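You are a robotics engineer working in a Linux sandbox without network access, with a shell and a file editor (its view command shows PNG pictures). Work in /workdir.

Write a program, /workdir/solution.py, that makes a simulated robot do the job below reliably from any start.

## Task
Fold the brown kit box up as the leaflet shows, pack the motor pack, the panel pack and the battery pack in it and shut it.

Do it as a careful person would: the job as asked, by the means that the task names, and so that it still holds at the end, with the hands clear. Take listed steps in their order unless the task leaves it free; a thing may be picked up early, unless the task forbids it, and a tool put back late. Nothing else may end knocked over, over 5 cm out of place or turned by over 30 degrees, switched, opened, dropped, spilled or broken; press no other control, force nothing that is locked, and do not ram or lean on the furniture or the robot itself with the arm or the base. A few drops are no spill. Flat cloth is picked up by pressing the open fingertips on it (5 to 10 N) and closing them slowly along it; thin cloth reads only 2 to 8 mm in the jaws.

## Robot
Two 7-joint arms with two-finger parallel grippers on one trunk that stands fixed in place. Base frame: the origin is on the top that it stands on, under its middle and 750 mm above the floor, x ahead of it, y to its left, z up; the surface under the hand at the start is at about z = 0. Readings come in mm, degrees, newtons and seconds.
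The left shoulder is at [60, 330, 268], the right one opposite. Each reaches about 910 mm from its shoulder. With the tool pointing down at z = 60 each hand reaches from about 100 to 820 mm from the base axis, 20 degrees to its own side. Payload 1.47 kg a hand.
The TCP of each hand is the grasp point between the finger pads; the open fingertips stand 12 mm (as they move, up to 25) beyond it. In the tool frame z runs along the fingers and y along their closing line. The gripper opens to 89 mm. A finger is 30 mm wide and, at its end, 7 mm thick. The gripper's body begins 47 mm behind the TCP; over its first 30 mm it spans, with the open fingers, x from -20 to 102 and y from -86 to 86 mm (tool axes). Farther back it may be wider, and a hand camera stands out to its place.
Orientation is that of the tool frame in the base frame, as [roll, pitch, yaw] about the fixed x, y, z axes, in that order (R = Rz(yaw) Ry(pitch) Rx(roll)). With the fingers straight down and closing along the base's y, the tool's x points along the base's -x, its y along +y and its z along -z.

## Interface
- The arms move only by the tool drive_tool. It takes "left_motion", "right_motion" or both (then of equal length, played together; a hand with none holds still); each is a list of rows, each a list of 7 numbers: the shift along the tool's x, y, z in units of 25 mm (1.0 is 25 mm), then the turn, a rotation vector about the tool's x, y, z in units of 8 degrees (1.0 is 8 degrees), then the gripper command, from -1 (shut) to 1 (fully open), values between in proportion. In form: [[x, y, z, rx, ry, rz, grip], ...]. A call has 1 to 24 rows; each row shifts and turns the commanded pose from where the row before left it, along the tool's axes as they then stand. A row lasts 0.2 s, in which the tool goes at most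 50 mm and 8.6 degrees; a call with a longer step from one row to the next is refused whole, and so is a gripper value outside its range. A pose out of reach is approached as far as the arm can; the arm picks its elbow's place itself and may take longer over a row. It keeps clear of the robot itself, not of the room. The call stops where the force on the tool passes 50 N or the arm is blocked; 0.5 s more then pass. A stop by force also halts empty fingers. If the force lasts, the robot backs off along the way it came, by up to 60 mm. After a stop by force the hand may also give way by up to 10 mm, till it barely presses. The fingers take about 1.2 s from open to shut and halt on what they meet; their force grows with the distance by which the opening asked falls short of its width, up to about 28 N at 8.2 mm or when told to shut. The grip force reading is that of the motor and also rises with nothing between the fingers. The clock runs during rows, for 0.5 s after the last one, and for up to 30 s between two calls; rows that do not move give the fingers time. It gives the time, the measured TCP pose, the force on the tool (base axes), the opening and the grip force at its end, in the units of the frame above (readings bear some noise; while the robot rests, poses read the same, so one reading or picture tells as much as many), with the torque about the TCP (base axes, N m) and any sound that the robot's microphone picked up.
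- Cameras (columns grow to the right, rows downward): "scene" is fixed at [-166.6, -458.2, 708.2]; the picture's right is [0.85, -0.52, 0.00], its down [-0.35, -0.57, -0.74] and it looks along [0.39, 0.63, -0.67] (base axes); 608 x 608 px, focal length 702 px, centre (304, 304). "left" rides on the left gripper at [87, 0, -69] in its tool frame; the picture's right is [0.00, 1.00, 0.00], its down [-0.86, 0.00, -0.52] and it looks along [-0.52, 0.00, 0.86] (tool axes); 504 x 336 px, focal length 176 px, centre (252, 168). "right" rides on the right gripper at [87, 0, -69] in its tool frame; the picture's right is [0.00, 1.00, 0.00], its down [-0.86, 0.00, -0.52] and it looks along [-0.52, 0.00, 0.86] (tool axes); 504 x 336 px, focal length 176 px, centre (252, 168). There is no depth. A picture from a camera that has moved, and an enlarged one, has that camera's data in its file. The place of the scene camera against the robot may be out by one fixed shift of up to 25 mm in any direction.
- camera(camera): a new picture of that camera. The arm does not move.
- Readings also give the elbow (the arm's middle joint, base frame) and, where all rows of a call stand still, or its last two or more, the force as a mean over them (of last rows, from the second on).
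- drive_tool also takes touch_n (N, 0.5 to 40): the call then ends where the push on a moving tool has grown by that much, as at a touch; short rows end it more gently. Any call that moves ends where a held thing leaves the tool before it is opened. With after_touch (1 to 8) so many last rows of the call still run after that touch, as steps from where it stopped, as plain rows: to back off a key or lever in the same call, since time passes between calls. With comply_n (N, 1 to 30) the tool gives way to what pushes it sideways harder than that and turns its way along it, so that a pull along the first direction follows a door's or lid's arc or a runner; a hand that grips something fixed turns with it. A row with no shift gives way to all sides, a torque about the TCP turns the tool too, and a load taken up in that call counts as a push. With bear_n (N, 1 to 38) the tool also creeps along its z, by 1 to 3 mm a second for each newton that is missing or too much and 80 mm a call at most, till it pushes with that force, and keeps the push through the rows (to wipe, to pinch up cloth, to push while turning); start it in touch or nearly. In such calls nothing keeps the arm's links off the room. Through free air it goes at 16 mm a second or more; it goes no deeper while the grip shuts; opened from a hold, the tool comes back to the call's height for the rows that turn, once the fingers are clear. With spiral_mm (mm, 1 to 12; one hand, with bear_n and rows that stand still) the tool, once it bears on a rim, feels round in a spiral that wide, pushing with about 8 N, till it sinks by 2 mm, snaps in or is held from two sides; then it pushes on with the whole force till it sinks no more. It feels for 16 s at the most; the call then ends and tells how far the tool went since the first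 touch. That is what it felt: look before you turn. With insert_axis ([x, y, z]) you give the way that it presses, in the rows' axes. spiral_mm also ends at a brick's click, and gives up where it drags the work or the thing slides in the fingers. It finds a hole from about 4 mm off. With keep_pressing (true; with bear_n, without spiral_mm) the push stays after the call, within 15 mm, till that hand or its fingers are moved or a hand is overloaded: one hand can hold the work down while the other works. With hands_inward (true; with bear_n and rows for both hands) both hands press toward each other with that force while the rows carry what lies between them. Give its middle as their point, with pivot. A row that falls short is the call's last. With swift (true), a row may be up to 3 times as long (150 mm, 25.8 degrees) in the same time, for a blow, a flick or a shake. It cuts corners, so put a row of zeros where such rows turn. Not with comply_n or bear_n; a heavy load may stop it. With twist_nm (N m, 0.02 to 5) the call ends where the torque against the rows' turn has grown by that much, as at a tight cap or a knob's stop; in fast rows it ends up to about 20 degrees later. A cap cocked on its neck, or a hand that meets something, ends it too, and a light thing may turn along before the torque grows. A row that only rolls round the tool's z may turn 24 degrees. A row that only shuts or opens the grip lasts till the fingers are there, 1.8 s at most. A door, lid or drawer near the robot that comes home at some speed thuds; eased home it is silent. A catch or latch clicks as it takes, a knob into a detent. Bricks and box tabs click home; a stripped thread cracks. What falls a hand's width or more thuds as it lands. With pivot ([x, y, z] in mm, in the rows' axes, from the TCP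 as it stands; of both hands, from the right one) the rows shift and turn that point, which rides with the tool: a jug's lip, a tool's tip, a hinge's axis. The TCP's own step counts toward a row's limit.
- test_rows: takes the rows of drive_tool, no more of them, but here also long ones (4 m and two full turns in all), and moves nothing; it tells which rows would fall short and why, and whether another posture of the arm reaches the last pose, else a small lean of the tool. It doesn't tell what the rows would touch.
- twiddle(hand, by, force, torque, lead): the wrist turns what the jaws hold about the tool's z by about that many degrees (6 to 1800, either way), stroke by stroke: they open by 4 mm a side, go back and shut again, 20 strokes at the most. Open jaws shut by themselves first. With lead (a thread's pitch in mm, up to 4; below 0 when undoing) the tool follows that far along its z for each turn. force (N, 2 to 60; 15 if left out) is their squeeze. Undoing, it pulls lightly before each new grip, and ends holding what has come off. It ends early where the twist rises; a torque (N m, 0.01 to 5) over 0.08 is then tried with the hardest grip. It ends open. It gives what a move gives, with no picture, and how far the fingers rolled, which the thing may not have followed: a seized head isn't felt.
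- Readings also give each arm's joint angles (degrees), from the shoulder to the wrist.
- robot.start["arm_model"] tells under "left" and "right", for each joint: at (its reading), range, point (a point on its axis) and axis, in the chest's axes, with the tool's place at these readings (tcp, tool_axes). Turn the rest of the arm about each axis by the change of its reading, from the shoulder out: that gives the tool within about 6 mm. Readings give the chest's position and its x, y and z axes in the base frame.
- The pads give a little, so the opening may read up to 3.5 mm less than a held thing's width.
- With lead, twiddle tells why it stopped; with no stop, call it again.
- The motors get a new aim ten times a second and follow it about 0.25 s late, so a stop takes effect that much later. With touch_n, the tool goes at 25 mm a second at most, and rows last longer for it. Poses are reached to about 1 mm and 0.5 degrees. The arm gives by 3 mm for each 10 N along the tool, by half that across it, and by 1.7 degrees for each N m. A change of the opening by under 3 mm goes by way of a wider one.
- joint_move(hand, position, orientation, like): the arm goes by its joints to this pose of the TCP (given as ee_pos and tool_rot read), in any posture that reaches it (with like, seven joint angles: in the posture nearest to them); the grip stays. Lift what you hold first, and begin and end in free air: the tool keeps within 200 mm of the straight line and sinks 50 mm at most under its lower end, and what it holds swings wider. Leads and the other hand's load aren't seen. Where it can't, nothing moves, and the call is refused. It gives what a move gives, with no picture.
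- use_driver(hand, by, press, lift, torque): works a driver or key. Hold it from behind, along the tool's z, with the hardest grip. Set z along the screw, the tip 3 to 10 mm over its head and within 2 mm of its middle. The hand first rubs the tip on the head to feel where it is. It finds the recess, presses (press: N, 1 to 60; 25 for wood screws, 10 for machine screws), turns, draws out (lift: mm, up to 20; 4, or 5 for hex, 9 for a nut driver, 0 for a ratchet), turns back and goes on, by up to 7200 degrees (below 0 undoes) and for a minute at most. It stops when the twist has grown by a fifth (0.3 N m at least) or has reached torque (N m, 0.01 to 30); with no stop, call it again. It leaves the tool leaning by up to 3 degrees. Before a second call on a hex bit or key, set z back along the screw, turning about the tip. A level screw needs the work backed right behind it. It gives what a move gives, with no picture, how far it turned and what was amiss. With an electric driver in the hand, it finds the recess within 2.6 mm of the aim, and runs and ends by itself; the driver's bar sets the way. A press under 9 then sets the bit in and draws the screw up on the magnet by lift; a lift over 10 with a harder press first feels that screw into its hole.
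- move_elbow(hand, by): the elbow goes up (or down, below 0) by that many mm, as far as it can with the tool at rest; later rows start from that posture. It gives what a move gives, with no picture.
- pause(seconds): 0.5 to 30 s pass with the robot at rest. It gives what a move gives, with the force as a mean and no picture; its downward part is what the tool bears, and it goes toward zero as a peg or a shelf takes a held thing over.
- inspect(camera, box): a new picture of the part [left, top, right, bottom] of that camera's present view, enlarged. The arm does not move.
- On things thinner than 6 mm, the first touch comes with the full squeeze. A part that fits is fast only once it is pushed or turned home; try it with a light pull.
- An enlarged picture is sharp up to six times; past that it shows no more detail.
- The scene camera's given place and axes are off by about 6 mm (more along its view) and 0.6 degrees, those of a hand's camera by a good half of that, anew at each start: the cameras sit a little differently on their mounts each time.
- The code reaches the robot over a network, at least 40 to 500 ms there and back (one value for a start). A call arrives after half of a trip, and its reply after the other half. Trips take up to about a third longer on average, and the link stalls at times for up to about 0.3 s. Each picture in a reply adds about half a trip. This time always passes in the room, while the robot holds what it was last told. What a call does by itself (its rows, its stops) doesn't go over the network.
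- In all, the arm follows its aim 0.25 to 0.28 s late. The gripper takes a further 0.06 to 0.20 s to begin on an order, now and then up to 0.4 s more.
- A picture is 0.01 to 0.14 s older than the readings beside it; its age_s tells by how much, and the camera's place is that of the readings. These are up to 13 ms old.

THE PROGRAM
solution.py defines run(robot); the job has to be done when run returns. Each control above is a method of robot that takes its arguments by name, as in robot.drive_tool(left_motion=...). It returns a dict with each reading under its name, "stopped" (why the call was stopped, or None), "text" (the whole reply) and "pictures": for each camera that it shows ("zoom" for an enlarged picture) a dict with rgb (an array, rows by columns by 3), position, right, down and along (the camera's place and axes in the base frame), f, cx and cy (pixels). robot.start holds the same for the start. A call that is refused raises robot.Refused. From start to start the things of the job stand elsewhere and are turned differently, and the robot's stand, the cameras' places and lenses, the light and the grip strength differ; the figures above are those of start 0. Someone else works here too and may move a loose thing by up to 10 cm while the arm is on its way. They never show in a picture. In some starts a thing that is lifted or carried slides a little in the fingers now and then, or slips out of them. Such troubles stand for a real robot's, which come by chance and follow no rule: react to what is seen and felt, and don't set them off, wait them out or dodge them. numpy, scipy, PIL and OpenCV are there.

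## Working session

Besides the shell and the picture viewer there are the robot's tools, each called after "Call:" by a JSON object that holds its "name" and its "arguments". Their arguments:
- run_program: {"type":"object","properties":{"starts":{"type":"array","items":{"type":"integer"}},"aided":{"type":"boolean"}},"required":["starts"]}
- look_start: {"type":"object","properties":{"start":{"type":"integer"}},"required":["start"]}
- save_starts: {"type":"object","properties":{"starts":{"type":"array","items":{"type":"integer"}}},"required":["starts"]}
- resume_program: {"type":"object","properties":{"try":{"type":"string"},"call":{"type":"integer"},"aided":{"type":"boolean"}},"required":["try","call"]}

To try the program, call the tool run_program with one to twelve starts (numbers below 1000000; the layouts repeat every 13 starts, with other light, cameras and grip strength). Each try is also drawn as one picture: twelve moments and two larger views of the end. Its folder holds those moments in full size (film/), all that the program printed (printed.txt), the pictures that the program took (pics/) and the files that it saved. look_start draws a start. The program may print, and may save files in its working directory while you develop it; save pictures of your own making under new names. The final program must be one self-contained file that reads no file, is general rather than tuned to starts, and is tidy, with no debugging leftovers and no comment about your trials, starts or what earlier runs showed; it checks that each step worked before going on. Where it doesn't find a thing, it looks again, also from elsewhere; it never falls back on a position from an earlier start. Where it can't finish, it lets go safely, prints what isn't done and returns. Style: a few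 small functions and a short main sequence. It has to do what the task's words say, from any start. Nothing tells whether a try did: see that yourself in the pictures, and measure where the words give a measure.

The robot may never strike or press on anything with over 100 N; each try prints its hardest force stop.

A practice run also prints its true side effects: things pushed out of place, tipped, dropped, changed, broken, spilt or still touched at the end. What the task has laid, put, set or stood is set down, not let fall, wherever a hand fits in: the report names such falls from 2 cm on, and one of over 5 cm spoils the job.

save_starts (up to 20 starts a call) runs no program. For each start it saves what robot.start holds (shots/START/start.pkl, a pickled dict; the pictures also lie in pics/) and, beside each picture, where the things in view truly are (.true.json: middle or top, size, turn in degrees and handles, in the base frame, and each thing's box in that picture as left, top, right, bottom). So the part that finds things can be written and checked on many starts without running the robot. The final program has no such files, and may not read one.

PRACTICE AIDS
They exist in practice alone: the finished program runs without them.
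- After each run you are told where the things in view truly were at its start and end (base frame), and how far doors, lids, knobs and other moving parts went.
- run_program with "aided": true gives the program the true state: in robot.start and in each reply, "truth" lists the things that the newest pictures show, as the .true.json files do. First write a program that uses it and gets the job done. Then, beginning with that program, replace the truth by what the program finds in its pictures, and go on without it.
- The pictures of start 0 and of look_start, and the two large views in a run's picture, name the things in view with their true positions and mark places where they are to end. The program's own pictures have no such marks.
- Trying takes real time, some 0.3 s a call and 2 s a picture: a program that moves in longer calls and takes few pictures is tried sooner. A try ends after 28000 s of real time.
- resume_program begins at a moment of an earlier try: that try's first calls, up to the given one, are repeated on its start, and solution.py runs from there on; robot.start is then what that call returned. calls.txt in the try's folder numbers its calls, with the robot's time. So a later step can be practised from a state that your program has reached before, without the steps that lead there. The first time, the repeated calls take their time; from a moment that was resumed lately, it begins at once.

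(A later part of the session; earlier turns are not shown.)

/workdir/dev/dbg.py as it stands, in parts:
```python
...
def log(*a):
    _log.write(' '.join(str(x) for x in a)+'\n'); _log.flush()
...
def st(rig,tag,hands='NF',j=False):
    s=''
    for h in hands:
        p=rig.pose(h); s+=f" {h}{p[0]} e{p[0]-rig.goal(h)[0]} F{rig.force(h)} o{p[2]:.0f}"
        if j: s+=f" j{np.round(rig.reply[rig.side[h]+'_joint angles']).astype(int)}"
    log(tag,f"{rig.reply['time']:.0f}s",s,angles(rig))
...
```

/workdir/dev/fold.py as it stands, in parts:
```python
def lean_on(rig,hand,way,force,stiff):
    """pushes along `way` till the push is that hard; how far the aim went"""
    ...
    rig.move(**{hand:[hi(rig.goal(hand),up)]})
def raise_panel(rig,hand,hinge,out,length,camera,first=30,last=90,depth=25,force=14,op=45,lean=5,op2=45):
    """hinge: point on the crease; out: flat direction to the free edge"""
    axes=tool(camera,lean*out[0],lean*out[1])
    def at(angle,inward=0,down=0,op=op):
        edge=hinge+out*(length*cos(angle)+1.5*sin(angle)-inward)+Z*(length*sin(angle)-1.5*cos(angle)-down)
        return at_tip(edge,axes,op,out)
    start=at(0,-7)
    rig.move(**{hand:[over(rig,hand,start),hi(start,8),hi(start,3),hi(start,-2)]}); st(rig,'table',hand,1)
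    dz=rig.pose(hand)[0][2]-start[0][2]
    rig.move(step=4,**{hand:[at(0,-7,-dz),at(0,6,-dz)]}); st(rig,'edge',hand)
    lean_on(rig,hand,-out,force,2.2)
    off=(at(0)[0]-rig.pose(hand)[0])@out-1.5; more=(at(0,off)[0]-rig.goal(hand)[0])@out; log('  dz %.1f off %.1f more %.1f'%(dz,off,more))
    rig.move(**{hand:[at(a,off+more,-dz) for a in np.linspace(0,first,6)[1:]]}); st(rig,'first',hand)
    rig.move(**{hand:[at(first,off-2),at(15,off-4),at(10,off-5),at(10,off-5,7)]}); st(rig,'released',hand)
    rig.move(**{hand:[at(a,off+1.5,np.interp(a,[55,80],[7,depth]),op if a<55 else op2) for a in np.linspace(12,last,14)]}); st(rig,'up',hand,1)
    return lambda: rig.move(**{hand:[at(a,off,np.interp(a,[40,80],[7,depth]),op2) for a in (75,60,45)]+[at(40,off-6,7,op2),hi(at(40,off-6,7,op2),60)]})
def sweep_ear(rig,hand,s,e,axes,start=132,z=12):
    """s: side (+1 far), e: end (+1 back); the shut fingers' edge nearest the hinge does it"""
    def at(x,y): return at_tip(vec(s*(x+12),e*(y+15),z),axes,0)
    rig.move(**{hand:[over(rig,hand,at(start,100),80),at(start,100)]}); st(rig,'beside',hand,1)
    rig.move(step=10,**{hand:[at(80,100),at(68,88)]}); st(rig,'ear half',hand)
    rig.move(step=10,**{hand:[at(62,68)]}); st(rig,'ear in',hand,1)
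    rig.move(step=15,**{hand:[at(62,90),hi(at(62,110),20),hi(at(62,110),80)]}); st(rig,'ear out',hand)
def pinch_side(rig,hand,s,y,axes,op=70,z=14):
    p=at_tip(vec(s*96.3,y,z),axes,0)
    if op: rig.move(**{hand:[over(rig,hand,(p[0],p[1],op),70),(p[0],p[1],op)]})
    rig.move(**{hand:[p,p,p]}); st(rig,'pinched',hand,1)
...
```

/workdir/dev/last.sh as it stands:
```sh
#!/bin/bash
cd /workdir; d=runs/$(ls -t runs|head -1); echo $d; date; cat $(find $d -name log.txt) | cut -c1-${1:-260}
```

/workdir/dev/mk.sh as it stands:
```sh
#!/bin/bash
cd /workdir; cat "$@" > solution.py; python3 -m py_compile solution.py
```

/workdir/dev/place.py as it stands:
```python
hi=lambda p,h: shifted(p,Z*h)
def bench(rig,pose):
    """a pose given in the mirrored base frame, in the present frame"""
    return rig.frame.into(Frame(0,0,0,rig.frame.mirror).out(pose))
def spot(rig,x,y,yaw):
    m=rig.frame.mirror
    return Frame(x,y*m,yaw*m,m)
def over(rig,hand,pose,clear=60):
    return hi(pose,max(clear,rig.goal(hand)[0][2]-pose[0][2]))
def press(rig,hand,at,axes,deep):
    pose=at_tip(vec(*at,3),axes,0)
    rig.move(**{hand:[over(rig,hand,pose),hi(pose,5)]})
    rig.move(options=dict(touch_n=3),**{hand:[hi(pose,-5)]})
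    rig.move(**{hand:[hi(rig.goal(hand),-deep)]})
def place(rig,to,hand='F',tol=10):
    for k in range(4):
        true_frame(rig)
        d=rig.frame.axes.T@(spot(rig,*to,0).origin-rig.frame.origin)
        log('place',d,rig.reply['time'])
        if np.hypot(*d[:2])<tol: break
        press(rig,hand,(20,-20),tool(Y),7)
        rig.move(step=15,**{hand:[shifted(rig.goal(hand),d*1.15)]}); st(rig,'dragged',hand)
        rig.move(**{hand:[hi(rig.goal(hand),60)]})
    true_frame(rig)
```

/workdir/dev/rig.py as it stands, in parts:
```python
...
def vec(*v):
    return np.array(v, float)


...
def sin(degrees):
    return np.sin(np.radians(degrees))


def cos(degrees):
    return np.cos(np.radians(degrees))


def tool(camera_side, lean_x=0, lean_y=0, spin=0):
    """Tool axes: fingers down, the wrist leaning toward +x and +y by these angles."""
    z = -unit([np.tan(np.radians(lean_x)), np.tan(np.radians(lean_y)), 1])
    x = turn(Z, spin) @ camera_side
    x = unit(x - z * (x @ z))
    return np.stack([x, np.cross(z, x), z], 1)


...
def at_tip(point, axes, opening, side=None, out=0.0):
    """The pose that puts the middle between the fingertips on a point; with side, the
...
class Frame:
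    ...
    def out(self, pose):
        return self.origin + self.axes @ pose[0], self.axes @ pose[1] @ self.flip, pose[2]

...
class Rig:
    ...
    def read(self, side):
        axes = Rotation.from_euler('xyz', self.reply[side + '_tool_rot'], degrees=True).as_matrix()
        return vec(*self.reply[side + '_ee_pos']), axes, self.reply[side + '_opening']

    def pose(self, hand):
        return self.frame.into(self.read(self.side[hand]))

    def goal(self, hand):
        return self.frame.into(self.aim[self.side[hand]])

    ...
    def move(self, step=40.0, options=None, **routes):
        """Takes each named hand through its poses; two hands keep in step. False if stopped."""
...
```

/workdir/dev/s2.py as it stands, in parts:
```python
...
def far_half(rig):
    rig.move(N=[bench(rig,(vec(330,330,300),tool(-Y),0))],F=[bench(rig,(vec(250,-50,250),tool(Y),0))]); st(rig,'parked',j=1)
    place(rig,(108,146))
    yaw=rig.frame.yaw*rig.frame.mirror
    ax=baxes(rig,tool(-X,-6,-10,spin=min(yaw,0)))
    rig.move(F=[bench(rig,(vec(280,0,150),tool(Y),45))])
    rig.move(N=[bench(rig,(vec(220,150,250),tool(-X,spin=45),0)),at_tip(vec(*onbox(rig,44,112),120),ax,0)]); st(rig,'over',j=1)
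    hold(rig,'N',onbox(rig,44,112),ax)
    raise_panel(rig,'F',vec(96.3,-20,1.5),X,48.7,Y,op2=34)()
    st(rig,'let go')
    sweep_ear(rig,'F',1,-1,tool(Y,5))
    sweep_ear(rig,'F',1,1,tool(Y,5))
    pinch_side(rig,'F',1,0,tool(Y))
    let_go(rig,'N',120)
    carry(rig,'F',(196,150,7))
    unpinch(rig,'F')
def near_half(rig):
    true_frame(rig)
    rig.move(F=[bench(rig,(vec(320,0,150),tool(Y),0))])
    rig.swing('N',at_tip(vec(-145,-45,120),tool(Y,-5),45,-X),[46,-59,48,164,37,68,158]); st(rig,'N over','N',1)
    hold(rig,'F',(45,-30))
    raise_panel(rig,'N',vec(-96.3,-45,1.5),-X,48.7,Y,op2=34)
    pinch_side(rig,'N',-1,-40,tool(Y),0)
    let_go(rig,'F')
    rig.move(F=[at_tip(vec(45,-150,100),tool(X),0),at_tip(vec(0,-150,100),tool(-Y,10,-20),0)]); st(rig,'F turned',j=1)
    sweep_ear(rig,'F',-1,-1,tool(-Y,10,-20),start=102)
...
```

Call:
{"name": "run_program", "arguments": {"starts": [3], "aided": true}}

```text
start 3: the program ran to its end; ended at 79 s after 45 calls; force stops 1, the hardest at 50 N; side effects: kit box is still touched; picture: runs/022_start3/film.png
truly, at the start (base frame, mm): brown kit box middle [174.0, 145.0, 2.0], turned -12.0 degrees; motor pack middle [197.0, -169.0, 22.0], turned -63.0 degrees; brown kit box inside top [174.0, 147.0, 3.0], turned -12.0 degrees; panel pack middle [270.0, -140.0, 17.0], turned -72.0 degrees; battery pack middle [342.0, -111.0, 18.0], turned -60.0 degrees; box leaflet middle [473.0, 211.0, 133.0], turned -81.0 degrees; brown kit box right back ear middle [312.0, 213.0, 2.0], turned to 0.0 degrees (shut 90.0, open 0.0); brown kit box right side middle [292.0, 120.0, 2.0], turned to 0.0 degrees (shut 90.0, open 0.0); brown kit box right lid wing middle [321.0, 307.0, 2.0], turned to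 0.0 degrees (shut 90.0, open 0.0); pack board middle [270.0, -140.0, 4.0], turned -68.0 degrees; brown kit box right front ear middle [272.0, 25.0, 2.0], turned to -0.0 degrees (shut 90.0, open 0.0); brown kit box back wall middle [194.0, 239.0, 2.0], turned to -0.0 degrees (shut 90.0, open 0.0); brown kit box lid middle [213.0, 327.0, 2.0], turned to 0.0 degrees (shut 90.0, open 0.0); brown kit box lid flap middle [231.0, 411.0, 2.0], turned to 0.0 degrees (shut 90.0, open 0.0); brown kit box front wall middle [154.0, 52.0, 2.0], turned to -0.0 degrees (shut 90.0, open 0.0); brown kit box wall top middle [148.0, 25.0, 2.0], turned to -0.0 degrees (shut 90.0, open 0.0)
truly, at the end (base frame, mm): brown kit box middle [82.0, 159.0, 2.0], turned -15.0 degrees; brown kit box inside top [83.0, 161.0, 3.0], turned -15.0 degrees; panel pack middle [270.0, -140.0, 17.0], turned -72.0 degrees; battery pack middle [342.0, -111.0, 18.0], turned -60.0 degrees; brown kit box right side middle [196.0, 130.0, 14.0], turned to 31.2 degrees (shut 90.0, open 0.0); brown kit box front wall middle [58.0, 67.0, 2.0], turned to 0.4 degrees (shut 90.0, open 0.0); brown kit box right front ear middle [163.0, 47.0, 32.0], turned to 47.2 degrees (shut 90.0, open 0.0); brown kit box wall top middle [51.0, 40.0, 2.0], turned to 0.1 degrees (shut 90.0, open 0.0); brown kit box left side middle [-34.0, 190.0, 2.0], turned to 1.1 degrees (shut 90.0, open 0.0); brown kit box left front ear middle [-59.0, 95.0, 2.0], turned to 0.5 degrees (shut 90.0, open 0.0); brown kit box inner wall middle [45.0, 14.0, 2.0], turned to 0.1 degrees (shut 90.0, open 0.0); brown kit box right back ear middle [209.0, 218.0, 30.0], turned to 42.5 degrees (shut 90.0, open 0.0); brown kit box back wall middle [106.0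, 252.0, 2.0], turned to 0.0 degrees (shut 90.0, open 0.0); brown kit box left back ear middle [-10.0, 282.0, 2.0], turned to 0.3 degrees (shut 90.0, open 0.0); brown kit box lid middle [129.0, 340.0, 2.0], turned to -0.0 degrees (shut 90.0, open 0.0); brown kit box right lid wing middle [237.0, 315.0, 2.0], turned to 0.1 degrees (shut 90.0, open 0.0)
truly, parts that move: brown kit box right back ear turns from 90 (shut) to 0 (open) degrees: 0 at the start, 0 to 90.5 on the way, 42.5 at the end; brown kit box right side turns from 90 (shut) to 0 (open) degrees: 0 at the start, 0 to 87.5 on the way, 31.2 at the end; brown kit box right lid wing turns from 90 (shut) to 0 (open) degrees: 0 at the start, 0 to 0.1 on the way, 0.1 at the end; brown kit box right front ear turns from 90 (shut) to 0 (open) degrees: -0 at the start, -0 to 98.7 on the way, 47.2 at the end; brown kit box back wall turns from 90 (shut) to 0 (open) degrees: -0 at the start, -0 to 0.1 on the way, 0 at the end; brown kit box lid turns from 90 (shut) to 0 (open) degrees: 0 at the start, -0.1 to 0 on the way, -0 at the end; brown kit box lid flap turns from 90 (shut) to 0 (open) degrees: 0 at the start, 0 to 0 on the way, 0 at the end; brown kit box front wall turns from 90 (shut) to 0 (open) degrees: -0 at the start, -0 to 0.4 on the way, 0.4 at the end
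```

```bash
cd /workdir && dev/last.sh 230 | tail -n +14
```

```text
lean 3 7.2 30s  F[120.3 -17.8  28.2] e[8.8 2.2 2.4] F[12.7  0.5 -0.1] o47 fs=3 box[-2 -1  2] 1 t0
  dz 0.5 off 2.9 more 10.3
first 31s  F[111.5 -17.9  53.1] e[5.8 2.1 2.7] F[9.3 1.4 1.5] o47 fs=35 box[-2 -1  2] 1 t0
released 33s  F[126.3 -18.1  27.1] e[0. 0. 0.] F[-0.3  0.1  0.7] o45 fs=12 box[-2 -1  2] 1 t0
up 36s  F[ 82.  -19.5  52.8] e[3.3 0.5 1.7] F[5.9 0.5 2.3] o34 j[ 75  14  -2 131   9  35  -8] fs=87 box[-2 -2  2] 1 t0
let go 38s  N[-56.7 -65.9  26.9] e[-1.  -3.6  5. ] F[-4.6  5.2 25.7] o0 F[122.7 -19.8 110.5] e[0. 0. 0.] F[ 0.1 -0.6  0.2] o34 fs=42 box[-2 -2  2] 1 t0
beside 40s  F[ 146.9 -117.6   37.2] e[0. 0. 0.] F[ 0.5 -0.8  1. ] o0 j[ 66   3  -4 150  10  28 -20] fs=42 box[-2 -2  2] 1 t0
ear half 42s  F[ 81.5 -99.8  37.9] e[-0.6  3.2  1.6] F[-0.  -2.   4.4] o0 ffe=65 fs=76 box[-2 -2  2] 1 t0
ear in 43s  F[ 75.3 -81.   36.1] e[0. 0. 0.] F[ 0.7 -0.6 -0.3] o0 j[ 78   8  -4 144  12  28 -10] ffe=99 fs=46 box[-2 -2  2] 1 t0
ear out 46s  F[  76.3 -125.3  116. ] e[0. 0. 0.] F[ 0.2  0.6 -0.1] o0 ffe=48 fs=41 box[-2 -2  2] 1 t0
beside 48s  F[145.6 114.5  35.4] e[0. 0. 0.] F[ 0.6 -0.   0.2] o0 j[ 70  38  -5  96  10  47 -14] ffe=48 fs=41 box[-2 -2  2] 1 t0
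ear half 50s  F[ 82.7 104.8  39.6] e[0.6 1.8 3.3] F[-0.7  1.6  3. ] o0 fbe=62 ffe=48 fs=63 box[-2 -2  2] 1 t0
ear in 52s  F[76.4 84.3 37.3] e[0. 0. 0.] F[ 0.8 -0.2 -0.1] o0 j[ 77  32  -5 106  12  42  -9] fbe=90 ffe=48 fs=48 box[-2 -2  2] 1 t0
ear out 54s  F[ 75.5 123.8 117.1] e[0. 0. 0.] F[-0.2  0.1 -0.1] o0 fbe=44 ffe=48 fs=42 box[-2 -2  2] 1 t0
   ! stopped in row 1 (left hand): the force on the tool passed its limit at 50 N (the readings are from after the stop); the commanded pose is now the measured one
pinched 58s  F[110.9   8.2  47.1] e[0. 0. 0.] F[0.2 0.1 0. ] o0 j[ 80  19  -9 126   2  34  -3] fbe=42 ffe=47 fs=24 box[-32  -2   2] 2 t0
carried 61s  F[111.3   7.6  46.8] e[0. 0. 0.] F[0.4 1.2 0.1] o0 j[ 68  30  -4 108   2  40 -33] fbe=42 ffe=47 fs=31 box[-112   22    2] -22 t0
==== far_half done, calls 36
N over 71s  N[-124.6  -45.   145.2] e[0. 0. 0.] F[-0.1 -0.  -0.3] o0 j[ 67 -81  54 165  49  88 154] ffe=47 fs=31 box[0 0 2] 0 t0
lean 2 7.6 75s  F[ 43.3 -29.1  26.9] e[-1.7  0.9 12.1] F[  0.3 -10.6  24.7] o0 fbe=42 ffe=47 fs=31 box[0 1 2] 0 t0
hold 75s  F[ 43.3 -29.1  26.9] e[-1.7  0.9 12.1] F[  0.3 -10.6  24.7] o0 j[ 78  18   5 132  -4  30  10] fbe=42 ffe=47 fs=31 box[0 1 2] 0 t0
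   ! left hand out of reach, approached as far as the arm can: row 2 (row 2: the arm would meet the robot's body; short by 6.0 mm and 0.0 degrees)
table 76s  N[-132.3  -44.6  114.3] e[0. 0. 0.] F[-0.5  0.3 -0.5] o45 j[ 70 -81  62 168  56  84 156] fbe=42 ffe=47 fs=31 box[0 1 2] 0 t0
   ! left hand out of reach, approached as far as the arm can: row 4 (row 4: the arm would meet the robot's body; short by 4.0 mm and 0.0 degrees)
edge 78s  N[-126.1  -45.5  114. ] e[0. 0. 0.] F[ 0.3  0.4 -0.6] o45 fbe=42 ffe=47 fs=31 box[0 1 2] 0 t0
   ! left hand out of reach, approached as far as the arm can: row 1 (row 1: the arm would meet the robot's body; short by 7.0 mm and 0.0 degrees)
FAILED a pose was out of reach
at 79s  N[-126.2  -45.5  114. ] e[0. 0. 0.] F[-0.1  0.7 -0.1] o45 j[ 68 -82  62 168  56  85 153] F[ 43.2 -28.6  26.8] e[-1.8  1.4 12. ] F[ 0.3 -9.7 24.7] o0 j[ 78  18   5 132  -4  30  10] fbe=42 ffe=47 fs=31 box[0 1 2] 0 t0
```

```bash
cd /workdir && python3 - <<'E'
s=open('/workdir/dev/fold.py').read()
a=s.index('def raise_panel'); b=s.index('def sweep_ear')
s=s[:a]+'''class Flap:
    """a panel worked by the inner pad of the outer finger. hinge: point on the crease; out: flat direction to the free edge"""
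    def __init__(s,rig,hand,hinge,out,length,camera,lean=5,op=45):
        s.rig,s.hand,s.hinge,s.out,s.length,s.op=rig,hand,hinge,out,length,op
        s.axes=tool(camera,lean*out[0],lean*out[1]); s.off=0
    def at(s,angle,inward=0,down=0,op=None):
        edge=s.hinge+s.out*(s.length*cos(angle)+1.5*sin(angle)-inward-s.off)+Z*(s.length*sin(angle)-1.5*cos(angle)-down)
        return at_tip(edge,s.axes,s.op if op is None else op,s.out)
    def go(s,*poses,**k):
        return s.rig.move(**{s.hand:list(poses)},**k)
    def crack(s,force=14,first=30):
        rig,hand,at=s.rig,s.hand,s.at
        start=at(0,-7)
        s.go(over(rig,hand,start),hi(start,8),hi(start,3),hi(start,-2)); st(rig,'table',hand,1)
        dz=rig.pose(hand)[0][2]-start[0][2]
        s.go(at(0,-7,-dz),at(0,6,-dz),step=4); st(rig,'edge',hand)
        lean_on(rig,hand,-s.out,force,2.2)
        s.off=(at(0)[0]-rig.pose(hand)[0])@s.out-1.5; more=(at(0)[0]-rig.goal(hand)[0])@s.out; log('  dz %.1f off %.1f more %.1f'%(dz,s.off,more))
        s.go(*[at(a,more,-dz) for a in np.linspace(0,first,6)[1:]]); st(rig,'first',hand)
        s.go(at(first,-2),at(15,-4),at(10,-5),at(10,-5,min(7,s.length*sin(10))))
        st(rig,'released',hand)
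    def reach(s,angle):
        p=s.at(angle,-6,7); s.go(over(s.rig,s.hand,p,50),p)
    def swing(s,a0,a1,depth=25,op=34):
        s.go(*[s.at(a,1.5,np.interp(a,[55,80],[7,depth]),None if a<55 else op) for a in np.linspace(a0,a1,int(abs(a1-a0)/6)+2)]); st(s.rig,'swung',s.hand,1)
    def leave(s,depth=25,op=34):
        s.go(*[s.at(a,0,np.interp(a,[40,80],[7,depth]),op) for a in (75,60,45)],s.at(40,-6,7,op),hi(s.at(40,-6,7,op),60))
    def pinch(s,depth=30,angle=90):
        p=at_tip(s.hinge+Z*(s.length-depth)-s.out*s.off,tool(s.axes[:,0]),0)
        s.go(s.at(angle,0,depth,20),p,p,p); st(s.rig,'pinched',s.hand,1)
'''+s[b:]
open('/workdir/dev/fold.py','w').write(s)
s=open('/workdir/dev/s2.py').read()
s=s.replace("""    raise_panel(rig,'F',vec(96.3,-20,1.5),X,48.7,Y,op2=34)()
    st(rig,'let go')""","""    side=Flap(rig,'F',vec(96.3,-10,1.5),X,48.7,Y); side.crack(); side.swing(12,90); side.leave()""")
s=s.replace("""    pinch_side(rig,'F',1,0,tool(Y))""","""    side.reach(36); side.swing(36,90); side.pinch()""")
s=s.replace("""    raise_panel(rig,'N',vec(-96.3,-45,1.5),-X,48.7,Y,op2=34)
    pinch_side(rig,'N',-1,-40,tool(Y),0)""","""    side=Flap(rig,'N',vec(-96.3,-45,1.5),-X,48.7,Y); side.crack(); side.swing(12,90); side.pinch()""")
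open('/workdir/dev/s2.py','w').write(s)
E
dev/mk.sh dev/rig.py dev/dbg.py dev/place.py dev/fold.py dev/s2.py
```

```text
(no output)
```

Call:
{"name": "run_program", "arguments": {"starts": [3], "aided": true}}

```text
start 3: the program ran to its end; ended at 107 s after 61 calls; force stops 0; side effects: none; picture: runs/023_start3/film.png
truly, at the start (base frame, mm): brown kit box middle [174.0, 145.0, 2.0], turned -12.0 degrees; motor pack middle [197.0, -169.0, 22.0], turned -63.0 degrees; brown kit box inside top [174.0, 147.0, 3.0], turned -12.0 degrees; panel pack middle [270.0, -140.0, 17.0], turned -72.0 degrees; battery pack middle [342.0, -111.0, 18.0], turned -60.0 degrees; box leaflet middle [473.0, 211.0, 133.0], turned -81.0 degrees; brown kit box right back ear middle [312.0, 213.0, 2.0], turned to 0.0 degrees (shut 90.0, open 0.0); brown kit box right side middle [292.0, 120.0, 2.0], turned to 0.0 degrees (shut 90.0, open 0.0); brown kit box right lid wing middle [321.0, 307.0, 2.0], turned to 0.0 degrees (shut 90.0, open 0.0); pack board middle [270.0, -140.0, 4.0], turned -68.0 degrees; brown kit box right front ear middle [272.0, 25.0, 2.0], turned to -0.0 degrees (shut 90.0, open 0.0); brown kit box back wall middle [194.0, 239.0, 2.0], turned to -0.0 degrees (shut 90.0, open 0.0); brown kit box lid middle [213.0, 327.0, 2.0], turned to 0.0 degrees (shut 90.0, open 0.0); brown kit box lid flap middle [231.0, 411.0, 2.0], turned to 0.0 degrees (shut 90.0, open 0.0); brown kit box front wall middle [154.0, 52.0, 2.0], turned to -0.0 degrees (shut 90.0, open 0.0); brown kit box wall top middle [148.0, 25.0, 2.0], turned to -0.0 degrees (shut 90.0, open 0.0)
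truly, at the end (base frame, mm): brown kit box middle [178.0, 150.0, 2.0], turned 7.0 degrees; brown kit box inside top [178.0, 152.0, 3.0], turned 7.0 degrees; panel pack middle [270.0, -140.0, 17.0], turned -72.0 degrees; battery pack middle [342.0, -111.0, 18.0], turned -60.0 degrees; brown kit box left side middle [58.0, 136.0, 2.0], turned to 0.0 degrees (shut 90.0, open 0.0); brown kit box left front ear middle [70.0, 39.0, 2.0], turned to 0.1 degrees (shut 90.0, open 0.0); brown kit box front wall middle [189.0, 55.0, 2.0], turned to 0.1 degrees (shut 90.0, open 0.0); brown kit box wall top middle [192.0, 28.0, 2.0], turned to 0.0 degrees (shut 90.0, open 0.0); brown kit box inner wall middle [195.0, 1.0, 2.0], turned to 0.0 degrees (shut 90.0, open 0.0); brown kit box left back ear middle [47.0, 230.0, 2.0], turned to 0.3 degrees (shut 90.0, open 0.0); brown kit box back wall middle [167.0, 245.0, 2.0], turned to 0.0 degrees (shut 90.0, open 0.0); brown kit box right front ear middle [284.0, 72.0, 33.0], turned to 42.6 degrees (shut 90.0, open 0.0); brown kit box right side middle [289.0, 163.0, 20.0], turned to 50.3 degrees (shut 90.0, open 0.0); brown kit box right back ear middle [264.0, 248.0, 32.0], turned to 44.5 degrees (shut 90.0, open 0.0); pack board middle [270.0, -140.0, 4.0], turned -68.0 degrees; brown kit box lid middle [156.0, 335.0, 2.0], turned to -0.0 degrees (shut 90.0, open 0.0)
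truly, parts that move: brown kit box right back ear turns from 90 (shut) to 0 (open) degrees: 0 at the start, 0 to 92.9 on the way, 44.5 at the end; brown kit box right side turns from 90 (shut) to 0 (open) degrees: 0 at the start, 0 to 89.7 on the way, 50.3 at the end; brown kit box right lid wing turns from 90 (shut) to 0 (open) degrees: 0 at the start, 0 to 0.1 on the way, 0.1 at the end; brown kit box right front ear turns from 90 (shut) to 0 (open) degrees: -0 at the start, -0 to 89 on the way, 42.6 at the end; brown kit box back wall turns from 90 (shut) to 0 (open) degrees: -0 at the start, -0 to -0 on the way, 0 at the end; brown kit box lid turns from 90 (shut) to 0 (open) degrees: 0 at the start, 0 to 0 on the way, -0 at the end; brown kit box lid flap turns from 90 (shut) to 0 (open) degrees: 0 at the start, 0 to 0 on the way, 0 at the end; brown kit box front wall turns from 90 (shut) to 0 (open) degrees: -0 at the start, -0 to 0.1 on the way, 0.1 at the end
```

```bash
cd /workdir && dev/last.sh 200 | tail -n +24
```

```text
ear half 51s  F[ 83.  105.2  38.6] e[0.9 2.2 2.3] F[0.2 2.8 3.4] o0 fbe=60 ffe=43 fs=65 box[-2 -2  2] 1 t0
ear in 52s  F[76.4 83.2 35.8] e[0. 0. 0.] F[-0.6  0.9  0.2] o0 j[ 77  32  -5 107  12  41  -8] fbe=93 ffe=43 fs=48 box[-2 -2  2] 1 t0
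ear out 55s  F[ 77.  125.9 116.6] e[0. 0. 0.] F[0.2 0.1 0.2] o0 fbe=45 ffe=43 fs=41 box[-2 -2  2] 1 t0
swung 60s  F[82.3 -8.  51.5] e[3.4 2.  0.4] F[5.4 1.4 1.7] o34 j[ 78  16  -6 129  10  35  -8] fbe=45 ffe=43 fs=86 box[-2 -2  2] 1 t0
pinched 61s  F[95.  -8.2 45. ] e[1.3 1.8 0.4] F[ 2.6 -0.3 -0.2] o3 j[ 80  17  -8 129   4  34  -4] fbe=45 ffe=43 fs=90 box[-2 -2  2] 1 t0
carried 64s  F[94.3 -7.2 44.9] e[0. 0. 0.] F[0.1 0.5 0.7] o2 j[ 68  27  -4 113   3  40 -34] fbe=45 ffe=43 fs=90 box[-2  0  2] 0 t0
==== far_half done, calls 38
N over 74s  N[-124.5  -44.7  145.2] e[0. 0. 0.] F[0.7 0.  0. ] o0 j[ 46 -60  48 164  38  69 158] ffe=43 fs=50 box[0 0 2] 0 t0
lean 2 6.7 78s  F[ 43.  -28.9  27. ] e[-2.   1.1 11.3] F[-5.  -9.8 25.3] o0 fbe=44 ffe=43 fs=50 box[1 1 2] 0 t0
hold 78s  F[ 43.  -28.9  27. ] e[-2.   1.1 11.3] F[-5.  -9.8 25.3] o0 j[ 73  22  -3 126   2  32 -28] fbe=44 ffe=43 fs=50 box[1 1 2] 0 t0
   ! left hand out of reach, approached as far as the arm can: row 5 (row 5: the arm would meet the robot's body; short by 5.0 mm and 0.0 degrees)
table 80s  N[-130.7  -47.6   32.4] e[0. 0. 0.] F[0.  0.2 0.1] o45 j[ 56 -22  49 172  27  27 175] fbe=44 ffe=43 fs=50 box[1 1 2] 0 t0
edge 82s  N[-118.9  -46.2   33.4] e[0. 0. 0.] F[ 0.7 -0.3 -0.9] o45 fbe=44 ffe=43 fs=50 box[1 2 2] 0 t0
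lean 4 31.5 86s  N[-88.1 -46.7  33.8] e[-0.8 -0.6  0.4] F[-0.9  0.5  0.6] o45 fbe=44 ffe=43 fs=50 box[1 2 2] 0 t0
  dz 7.1 off 35.0 more 2.3
first 88s  N[-81.3 -43.6  56.7] e[0. 0. 0.] F[-0.8  0.1  0.4] o45 fbe=44 ffe=43 fs=50 box[1 2 2] 0 t0
released 89s  N[-96.  -46.   28.1] e[-1.9 -1.   1.3] F[-0.5  2.2  5.2] o46 fbe=44 ffe=43 fs=50 box[1 2 2] 0 t0
   ! left hand out of reach, approached as far as the arm can: row 12 (row 12: the arm would meet the other arm; short by 5.0 mm and 0.0 degrees)
swung 92s  N[-67.7 -45.4  57. ] e[-21.2  -0.4   5.9] F[-2.7 -0.4 -0.1] o34 j[ 50 -31  40 174  25  34 162] fbe=44 ffe=43 fs=50 box[1 2 2] 0 t0
pinched 93s  N[-82.8 -44.5  50.1] e[0. 0. 0.] F[-0.4 -0.1 -0.1] o0 j[ 53 -28  37 174  30  33 158] fbe=44 ffe=43 fs=50 box[1 2 2] 0 t0
F turned 100s  N[-82.8 -44.5  50.1] e[0. 0. 0.] F[0.4 0.1 0.6] o0 j[ 53 -28  37 174  30  33 158] F[   4.6 -158.9  122.4] e[0. 0. 0.] F[0.8 0.3 1.4] o0 j[ 66 -18  -8 158  32  34 118] fbe=44 ffe=43 fs=5
beside 102s  F[-104.3 -114.9   53.5] e[ 5.7  8.3 18.9] F[ 1.1 -2.6 38.3] o0 j[ 87  -5   4 160  78  10  99] fbe=44 ffe=43 fs=50 box[1 2 2] 0 t0
ear half 104s  F[ -78.2 -109.7   51.5] e[-2.1  1.5 16.9] F[-13.7 -15.   36.2] o0 fbe=44 ffe=43 fs=50 box[1 2 2] 0 t0
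ear in 105s  F[ -73.9 -104.8   34.4] e[ -3.9 -13.6  -0.2] F[ -9.7 -30.4   1.5] o0 j[ 82   2   2 155  77  13  93] fbe=44 ffe=43 fs=50 box[1 2 2] 0 t0
ear out 107s  F[ -69.9 -133.1  113.3] e[0. 0. 0.] F[ 0.1  0.3 -0.2] o0 fbe=44 ffe=43 fs=50 box[1 2 2] 0 t0
==== near_half done, calls 60
```

```bash
cd /workdir && cat dev/e2.py | head -40; for r in 007 008 009 010 011 012; do echo == $r; cat runs/${r}*/log.txt | grep -v '!' | awk '{print}' | cut -c1-170 | tail -22; done 2>/dev/null | head -120
```

```text
def run(robot):
    b=Bot(robot)
    B=true_box(b); TL=tiplen(0)
    b.cmd['right']=(b.cmd['right'][0],b.cmd['right'][1])
    st(b,B,'start')
    Rl=frame(B.V(-0.35,0,-1),x=B.V(0,1,0))
    def at(th,r=38,off=0):  # closed fingers, lowest inner corner on the outer face of the wall
        t=np.radians(th); q=B.P(96.3+r*np.cos(t)+(1.5+off)*np.sin(t),0,1.5+r*np.sin(t)-(1.5+off)*np.cos(t))
        s=np.sign(Rl[:,1]@B.V(1,0,0))
        return q-Rl[:,2]*TL+Rl[:,1]*s*6
    b.go('left',b.cmd['left'][0]+[0,0,40])
    b.go('left',at(50,r=70),Rl,g=-1); b.go('left',n=4)
    b.go('left',at(35,r=60)); b.go('left',at(35))
    for top,wait in ((110,0),(110,10),(130,0),(150,0),(150,10),(165,0),(175,0)):
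        path=[(at(t),Rl,-1) for t in np.r_[np.arange(60,top,10),top]]
        b.play(left=path); st(b,B,f'top {top}',['left'])
        if wait: b.last=robot.pause(seconds=wait); st(b,B,'waited',['left'])
        if top==150 and wait==0: b.last=robot.camera(camera='right')
        for t in (top-20,top-40):
            b.play(left=[(at(t+10),Rl,-1),(at(t),Rl,-1)]+[(at(t),Rl,-1)]*3); st(b,B,f'  back {t}',['left'])
        b.play(left=[(at(t),Rl,-1) for t in np.r_[np.arange(top-50,45,-10),45]]); print('  free',angles(b))
        b.last=robot.pause(seconds=3); print('  3s',angles(b))
    b.last=robot.pause(seconds=25); print(angles(b))
== 007
slide 17.2 l [107.3  -0.1  15.7] e[-0.4  0.1 -0.1] F[ 0.8 -1.3  0.8] o89.1  box [175.0, 148.0, 2.0] -12.0 tilt 0
slide 18.1 l [106.1   0.3  15.7] e[-0.6  0.5 -0.1] F[-0.9  0.3  0.7] o89.1  box [175.0, 148.0, 2.0] -12.0 tilt 0
slide 18.9 l [105.7  -0.7  15.8] e[ 0.  -0.5  0. ] F[ 0.6 -0.1  0.8] o89.1  box [175.0, 148.0, 2.0] -12.0 tilt 0
slide 19.7 l [105.   -0.4  15.4] e[ 0.4 -0.2 -0.4] F[-0.1  0.1  0. ] o89.1  box [175.0, 148.0, 2.0] -12.0 tilt 0
slide 20.5 l [103.9  -0.2  15.9] e[0.3 0.  0.1] F[0.3 0.6 0.4] o89.1  box [175.0, 148.0, 2.0] -12.0 tilt 0
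slide 21.3 l [102.7  -0.9  15.5] e[ 0.1 -0.6 -0.3] F[0.4 0.2 0.4] o89.1  box [175.0, 148.0, 2.0] -12.0 tilt 0
slide 22.1 l [101.7  -0.5  15.8] e[ 0.1 -0.2  0. ] F[-0.6 -0.1  0.6] o89.1  box [175.0, 148.0, 2.0] -12.0 tilt 0
slide 22.9 l [100.8  -0.9  15.8] e[ 0.2 -0.6  0. ] F[ 1.3  1.3 -0.7] o89.1  box [175.0, 148.0, 2.0] -12.0 tilt 0
slide 23.9 l [100.3  -0.7  16.3] e[ 0.7 -0.4  0.5] F[ 4.5 -0.1 -0.8] o89.1 rs=1 box [174.0, 148.0, 2.0] -12.0 tilt 0
slide 24.7 l [100.   -0.5  16.6] e[ 1.4 -0.3  0.8] F[ 5.4  0.7 -1.1] o89.1 rs=2 box [174.0, 148.0, 2.0] -12.0 tilt 0
slide 25.5 l [99.5 -0.2 16.5] e[1.9 0.  0.7] F[6.6 1.5 0.1] o89.1 rs=2 box [174.0, 148.0, 2.0] -12.0 tilt 0
3 26.7 l [99.4  0.1 17.7] e[ 1.8  0.3 -0.6] F[ 6.3  2.1 -1.2] o89.1 rs=3 box [174.0, 149.0, 2.0] -12.0 tilt 0
6 27.9 l [98.8  0.2 20.5] e[ 1.5  0.4 -0.4] F[ 7.2  2.8 -1.6] o89.1 rs=6 box [174.0, 149.0, 2.0] -12.0 tilt 0
10 29.1 l [98.   0.8 24.3] e[1.1 1.  0.1] F[ 5.5  1.3 -1.8] o89.1 rs=10 box [173.0, 149.0, 2.0] -12.0 tilt 0
20 30.5 l [94.5 -0.6 32.4] e[-0.2 -0.3  0. ] F[-0.4 -0.1 -0.2] o89.1  box [173.0, 149.0, 2.0] -12.0 tilt 0
30 31.7 l [90.4 -0.7 40.5] e[-0.7 -0.5  0.5] F[ 0.  -0.5 -0.3] o89.1  box [173.0, 149.0, 2.0] -12.0 tilt 0
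45 33.0 l [83.  -0.4 47.2] e[-0.4 -0.1  0.2] F[-0.1 -0.2 -0.2] o89.1  box [173.0, 149.0, 2.0] -12.0 tilt 0
60 34.3 l [72.6 -1.  47.2] e[-0.8 -0.8  0.2] F[0.2 0.  0. ] o89.1  box [173.0, 149.0, 2.0] -12.0 tilt 0
75 35.9 l [61.5 -0.6 46.6] e[-0.2 -0.4 -0.4] F[ 0.1 -0.8 -0.4] o89.1  box [173.0, 149.0, 2.0] -12.0 tilt 0
90 37.1 l [48.9 -0.8 46.7] e[-0.2 -0.6 -0.3] F[-0.7  0.4  0.6] o89.1  box [173.0, 149.0, 2.0] -12.0 tilt 0
back 38.4 l [86.2 -1.3 49.2] e[-1.5 -1.1  0.4] F[-0.4  0.1 -0.4] o89.1 | r [-45.5 -44.4  30.2] e[-1.2  1.5  0. ] F[-1.6 -2.8 14. ] o0.1  box [173.0, 149.0, 2.0] -12.0 til
 box [173.0, 149.0, 2.0] -12.0 tilt 0
== 008
press 13.3 l [109.    0.3 165. ] e[ 0.1 -0.1 -0.2] F[-0.5 -0.6  0. ] o89.1 | r [-44.9 -47.7  29.8] e[-1.5  0.3 12. ] F[  0.9 -10.4  26.4] o0.1  box [174.0, 147.0, 2.0] -1
l touch 16.2 l [106.5   0.1  15. ] e[1.2 0.1 0.7] F[-0.7  1.   2. ] o89.2 | r [-44.8 -47.5  29.8] e[-1.4  0.5 12. ] F[  1.  -10.7  26.2] o0.1  box [174.0, 147.0, 2.0] -12
slide 24.3 l [98.7  0.4 15.5] e[4.4 0.4 1.2] F[11.1  3.9  0.9] o89.3 | r [-45.9 -46.1  30. ] e[-2.5  1.9 12.2] F[-1.5 -8.1 27.6] o0.1 rs=1 box [173.0, 149.0, 2.0] -12.0 t
5 25.4 l [98.1  0.6 18.4] e[ 4.   0.6 -0.1] F[ 9.9  2.4 -0.5] o89.3 rs=4 box [173.0, 149.0, 2.0] -12.0 tilt 0
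10 26.4 l [97.6  1.1 22.6] e[ 4.   1.1 -0.1] F[ 9.3  3.4 -1.2] o89.3 rs=9 box [173.0, 149.0, 2.0] -12.0 tilt 0
13 27.6 l [96.8  1.  25.5] e[3.7 1.  0.3] F[ 8.6  2.1 -1.6] o89.3 rs=13 box [173.0, 149.0, 2.0] -12.0 tilt 0
16 28.6 l [96.   1.  27.9] e[3.6 1.  0.3] F[ 9.7  3.9 -1. ] o89.3 rs=16 box [173.0, 149.0, 2.0] -12.0 tilt 0
20 29.6 l [94.7  1.  30.9] e[3.3 1.  0.1] F[11.4  4.9 -0.3] o89.3 rs=20 box [173.0, 149.0, 2.0] -12.0 tilt 0
25 30.6 l [93.1  0.9 34.7] e[ 3.3  0.9 -0. ] F[10.2  4.  -0.1] o89.3 rs=25 box [173.0, 149.0, 2.0] -12.0 tilt 0
30 31.6 l [91.2  1.3 38.6] e[3.4 1.3 0.1] F[8.6 2.2 0.5] o89.3 rs=30 box [173.0, 149.0, 2.0] -12.0 tilt 0
35 32.6 l [88.7  0.8 42.8] e[3.1 0.8 0.7] F[8.6 2.1 2.2] o89.3 rs=36 box [173.0, 149.0, 2.0] -12.0 tilt 0
40 33.6 l [85.9  0.2 45.9] e[3.  0.2 0.5] F[8.  2.7 1.8] o89.3 rs=40 box [173.0, 149.0, 2.0] -12.0 tilt 0
45 34.6 l [83.   0.2 49.5] e[2.9 0.2 1. ] F[7.4 2.  1.5] o89.3 rs=45 box [172.0, 149.0, 2.0] -12.0 tilt 0
60 36.1 l [76.8 -0.2 52.8] e[ 6.8 -0.2  3.8] F[10.   3.9  9.4] o89.3 rs=53 box [172.0, 149.0, 2.0] -12.0 tilt 0
75 37.4 l [68.4 -0.6 56.9] e[10.1 -0.6  7.9] F[13.1  9.7 18.7] o89.3 rs=65 box [172.0, 150.0, 2.0] -12.0 tilt 0
90 38.7 l [46.9 -0.9 50. ] e[ 1.1 -0.9  1. ] F[ 1.  -0.3  6.8] o89.3 rs=109 box [172.0, 150.0, 2.0] -12.0 tilt 0
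back 39.9 l [85.2 -1.2 45.7] e[ 0.9 -1.2 -1.6] F[ 0.1 -0.7  0.2] o89.0 | r [-46.9 -45.5  30.3] e[-3.4  2.4 12.5] F[-2.3 -7.2 26.8] o0.1 rs=52 box [172.0, 150.0, 2.0] -12.
rs=52 box [173.0, 150.0, 2.0] -12.0 tilt 0
== 009
top 150 89.0 l [81.5  0.  48. ] e[3.6 0.  5.2] F[5.3 0.7 9.4] o0.0 rbe=-6 rfe=-6 rs=138 box [173.0, 150.0, 2.0] -12.0 tilt 0
  back 130 90.8 l [87.7 -0.2 54.6] e[ 0.9 -0.2  2. ] F[ 0.5 -0.1  3. ] o0.0 rbe=-1 rfe=-1 rs=126 box [173.0, 150.0, 2.0] -12.0 tilt 0
  back 110 92.4 l [98.8 -0.1 60.8] e[ 0.3 -0.1  2.1] F[1.2 0.6 0.2] o0.0 rbe=-1 rfe=-1 rs=108 box [173.0, 150.0, 2.0] -12.0 tilt 0
  free rbe=-1 rfe=-1 rs=53 box [173.0, 150.0, 2.0] -12.0 tilt 0
  3s rbe=-1 rfe=-1 rs=53 box [173.0, 150.0, 2.0] -12.0 tilt 0
top 150 100.6 l [81.6 -0.4 47.7] e[ 3.7 -0.4  4.9] F[ 4.  -2.2  8.7] o0.0 rbe=-7 rfe=-7 rs=139 box [173.0, 150.0, 2.0] -12.0 tilt 0
waited 111.2 l [81.1 -0.1 46.7] e[ 3.3 -0.1  3.9] F[ 2.7 -0.8  6.5] o0.0 rbe=-13 rfe=-13 rs=141 box [173.0, 151.0, 2.0] -12.0 tilt 0
  back 130 112.8 l [86.8  0.3 54.1] e[0.1 0.3 1.5] F[1.2 0.2 0.9] o0.0 rbe=-1 rfe=-1 rs=128 box [173.0, 151.0, 2.0] -12.0 tilt 0
  back 110 114.5 l [98.8 -0.7 60.8] e[ 0.4 -0.7  2.1] F[ 1.   1.  -0.1] o0.0 rbe=-1 rfe=-1 rs=108 box [173.0, 151.0, 2.0] -12.0 tilt 0
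  free rbe=-1 rfe=-1 rs=53 box [173.0, 151.0, 2.0] -12.0 tilt 0
  3s rbe=-1 rfe=-1 rs=53 box [173.0, 151.0, 2.0] -12.0 tilt 0
top 165 123.2 l [80.1 -0.7 42.5] e[ 6.4 -0.7  8.7] F[ 4.4  3.9 25.7] o0.0 rbe=-24 rfe=-24 rs=146 box [173.0, 151.0, 1.0] -12.0 tilt 0
  back 145 124.8 l [79.8  0.1 47.1] e[0.1 0.1 1.6] F[ 2.5 -1.2  2.3] o0.0 rbe=-19 rfe=-19 rs=142 box [173.0, 151.0, 2.0] -12.0 tilt 0
  back 125 126.5 l [88.5 -0.1 56.2] e[-1.  -0.1  1.7] F[0.7 1.2 0.8] o0.0 rbe=-11 rfe=-11 rs=124 box [173.0, 151.0, 2.0] -12.0 tilt 0
  free rbe=-11 rfe=-11 rs=85 box [173.0, 151.0, 2.0] -12.0 tilt 0
  3s rbe=-11 rfe=-11 rs=85 box [173.0, 151.0, 2.0] -12.0 tilt 0
top 175 135.5 l [79.5 -1.6 38.3] e[ 7.2 -1.6 11. ] F[ 2.5  5.1 33. ] o0.0 rbe=-49 rfe=-49 rs=154 box [173.0, 151.0, 1.0] -12.0 tilt 0
  back 155 137.1 l [77.4 -0.9 42. ] e[ 1.2 -0.9  2.1] F[ 2.5 -1.4  3.1] o0.0 rbe=-51 rfe=-51 rs=151 box [173.0, 151.0, 2.0] -12.0 tilt 0
  back 135 138.7 l [85.   0.4 51.9] e[0.8 0.4 1.5] F[ 1.3 -0.3  1. ] o0.0 rbe=-34 rfe=-34 rs=132 box [173.0, 151.0, 2.0] -12.0 tilt 0
  free rbe=-34 rfe=-34 rs=82 box [173.0, 151.0, 2.0] -12.0 tilt 0
  3s rbe=-34 rfe=-34 rs=82 box [173.0, 151.0, 2.0] -12.0 tilt 0
rbe=-34 rfe=-34 rs=82 box [173.0, 151.0, 2.0] -12.0 tilt 0
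== 010
start 0s  N[235.7  92.3 283.3] e[0. 0. 0.] F[ 0.6 -0.3 -0.6] o89 j[  39  -18  -15  125   -5   72 -154] F[ 320.5 -225.4  290.4] e[0. 0. 0.] F[0.3 0.3 0.6] o89 j[  83  -18 
pressed 6s  F[ 1.   2.1 14.8] e[0. 0. 0.] F[ 0.2 -5.4 14.2] o89 j[ 91  25 -14 124  11  32 -10]  box[0 1 2] 0 t0
dragged 6s  F[-16.4   4.1  14.5] e[0. 0. 0.] F[ 3.7 -2.1 11.5] o90 j[ 90  25 -12 124   8  32 -16]  box[-9  5  2] 1 t0
== 011
start 0s  N[235.7  92.3 283.3] e[0. 0. 0.] F[ 0.6 -0.3 -0.6] o89 j[  39  -18  -15  125   -5   72 -154] F[ 320.5 -225.4  290.4] e[0. 0. 0.] F[0.3 0.3 0.6] o89 j[  83  -18 
pressed 5s  F[ 1.9  1.6 14.8] e[0. 0. 0.] F[ 0.2 -5.2 13.5] o89 j[ 93  26 -17 124  13  32 -11]  box[0 1 2] 0 t0
dragged (0, -40) 0 7s  F[  1.4 -34.3  13.1] e[0. 0. 0.] F[ 0.1  3.  10.4] o91 j[ 94  21 -17 132  13  28 -11]  box[  0 -28   2] 0 t0
[-0.04, -0.02, 0.01]
pressed 11s  F[-2.  -2.3 14.9] e[0. 0. 0.] F[ 1.2 -3.5 12.8] o89 j[ 92  21 -15 131  11  29  -9]  box[0 1 2] 0 t0
dragged (-70, 0) 0 13s  F[-69.   -0.1  14.3] e[0. 0. 0.] F[ 3.7 -1.  11.2] o90 j[ 99  22 -13 130   9  30   1]  box[-50   6   2] -4 t0
[-0.09, -0.36, -0.06]
pressed 17s  F[-0.8 -1.8 14.9] e[0. 0. 0.] F[ 1.3 -3.8 12. ] o89 j[ 95  22 -12 129  10  30   2]  box[0 0 2] 0 t0
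dragged (70, 0) 0 19s  F[64.1 -0.2 13.8] e[0. 0. 0.] F[-5.2 -1.8 12. ] o90 j[ 87  21 -12 130  11  29  -9]  box[46  5  2] 4 t0
[0.08, 0.43, -0.03]
pressed 23s  F[-1.3 -1.9 15. ] e[0. 0. 0.] F[-0.  -3.8 10.4] o89 j[ 87  22 -10 129   7  30  -6]  box[0 1 2] 0 t0
dragged (0, 0) -10 25s  F[-0.9  1.3 14.3] e[0. 0. 0.] F[ 0.8  0.6 13.7] o90 j[ 89  22 -11 129   8  30   2]  box[0 2 2] 0 t0
[-0.08, -0.09, 0.43]
pressed 31s  F[119.4  -3.9  14.7] e[0. 0. 0.] F[-0.4 -2.6 12. ] o90 j[  65   24   -3  126    2   32 -106]  box[0 0 2] 0 t0
dragged (0, 0) 10 33s  F[118.9  15.4  13.9] e[0. 0. 0.] F[ 0.3 -4.3 11.2] o90 j[  64   26   -1  121    0   34 -113]  box[1 1 2] 6 t0
[-0.35, 0.05, -0.12]
pressed 37s  F[119.    0.7  15.1] e[0. 0. 0.] F[-2.  -1.4  6.6] o89 j[  62   26    1  122    0   32 -111]  box[0 0 2] 0 t0
dragged (0, 0) 12 40s  F[117.4  24.4  15.3] e[0. 0. 0.] F[ 0. -1.  5.] o89 j[  60   29    4  117   -3   35 -120]  box[2 6 2] 7 t0
[-0.13, -0.02, 0.07]
pressed 44s  F[120.2 -70.   23.7] e[0. 0. 0.] F[-2.1 -2.3  8.6] o61 j[  55   19    4  131   -3   30 -120]  box[0 0 2] 0 t0
dragged (0, 0) -12 46s  F[105.2 -90.   23.2] e[0. 0. 0.] F[2.  2.9 6.5] o61 j[  56   15    3  137   -1   27 -109]  box[-5 -3  2] -5 t0
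[0.15, -0.07, -0.07]
== 012
dragged 9s  F[120.6   1.3  14.8] e[0. 0. 0.] F[0.7 0.5 5.9] o89  box[1 0 2] 1 t0
place [-20.8   2.1   0. ] 11.0
dragged 14s  F[119.2   0.1  15.3] e[0. 0. 0.] F[-0.2 -1.3  7. ] o89  box[0 0 2] 0 t0
place [-20.8   2.1   0. ] 11.0
dragged 19s  F[121.2   2.1  14.9] e[0. 0. 0.] F[-1.  -0.3  6.7] o89  box[0 0 2] 0 t0
place [-20.8   2.1   0. ] 11.0
dragged 24s  F[119.7  -1.4  15. ] e[0. 0. 0.] F[0.8 1.1 4.9] o89  box[ 1 -1  2] 0 t0
place [-21.9   2.9   0. ] 11.0
dragged 29s  F[119.3   0.1  15.1] e[0. 0. 0.] F[ 0.3 -0.8  7.5] o89  box[-1 -2  2] 1 t0
swung 38s  N[-132.5  -45.   194.2] e[ 0.1  0.  -0.6] F[-0.2 -0.1  0.3] o45 j[ 121  -58  -16  164  -20   76 -162] F[132.1 -45.6 122. ] e[-0.5 -0.6 -2.8] F[-1.   0.6  0.3] 
down 39s  N[-133.1  -45.9   25.8] e[-0.5 -0.9  1. ] F[-0.6  1.8  6.3] o45 j[ 115  -24  -25  179  -34   27 -156] F[134.9 -44.8  24.8] e[2.3 0.2 0. ] F[ 1.3 -1.6  7.7] o46 
over 0 41s  N[-126.4  -46.    25.7] e[-1.8 -1.   0.9] F[-2.1  0.4  3.6] o45 F[129.  -44.2  25.4] e[4.4 0.8 0.6] F[ 4.8 -1.   7.8] o46  box[0 0 2] 0 t0
over 2 42s  N[-123.2  -46.1   25.7] e[-0.5 -1.1  0.9] F[-2.2 -0.4  3.9] o45 F[126.9 -43.7  25.4] e[4.3 1.3 0.6] F[ 5.4 -0.9  8.4] o47  box[0 0 2] 0 t0
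over 4 43s  N[-121.8  -45.3   25.6] e[-1.2 -0.3  0.8] F[-3.1  0.2  1.1] o45 F[124.2 -43.8  25.3] e[3.6 1.2 0.5] F[ 4.9 -0.7  5.1] o47  box[2 1 2] 0 t0
over 5 44s  N[-120.9  -45.3   25.7] e[-1.2 -0.3  0.9] F[-6.5 -1.3  3.1] o46 F[124.  -43.8  25.2] e[4.4 1.2 0.4] F[5.3 1.3 6.6] o47  box[2 1 2] 0 t0
over 6 45s  N[-120.6  -45.2   25.6] e[-2.  -0.2  0.8] F[-8.5 -0.6  4. ] o46 F[123.9 -43.8  25.1] e[5.3 1.2 0.3] F[7.7 0.6 5.6] o47  box[2 1 2] 0 t0
th 10 46s  N[-120.3  -44.4   26. ] e[-2.3  0.6 -0.2] F[-10.7  -0.6   0.3] o47 F[124.  -44.6  25.4] e[ 6.1  0.4 -0.8] F[9.2 1.2 1.7] o47  box[3 1 2] 0 t0
th 20 47s  N[-119.4  -44.5   26.2] e[-3.3  0.5 -1.2] F[-12.7  -0.2  -0.5] o47 F[124.1 -45.4  25.4] e[ 8.  -0.4 -2. ] F[12.3  1.7 -0.4] o48  box[3 1 2] -1 t0
th 40 49s  N[-114.7  -43.8   40.9] e[-3.8  1.2 -1.3] F[-15.    0.4   2.1] o48 F[121.9 -46.   41.3] e[11.  -1.  -0.9] F[15.3 -0.3  0.9] o48 ns=19 fs=20 box[5 1 2] -1 t0
th 70 51s  N[-99.  -44.3  59.8] e[-7.5  0.7  4.1] F[-24.5   5.6  22.4] o50 F[104.9 -45.2  62.8] e[13.4 -0.2  7.1] F[18.7 -5.2 16.8] o49 nbe=-5 ns=49 fs=54 box[5 1 2] -1 t
th 95 54s  N[-72.9 -44.3  57.8] e[-1.   0.7 -0.5] F[ 0.2  0.1 -0.6] o44 F[ 71.5 -46.1  56.6] e[-0.5 -1.1 -1.7] F[ 2.4 -0.3  3.3] o46 ns=23 fs=136 box[26  2  2] -1 t0
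end 55s  N[-70.9 -43.8 119.4] e[1.1 1.2 1.1] F[ 0.3 -0.5  0.7] o44 j[ 118  -57  -39  172  -41   65 -165] F[ 71.  -47.3 114.3] e[-1.  -2.3 -4. ] F[ 0.5  0.1 -0.7] o45 j[ 7
```

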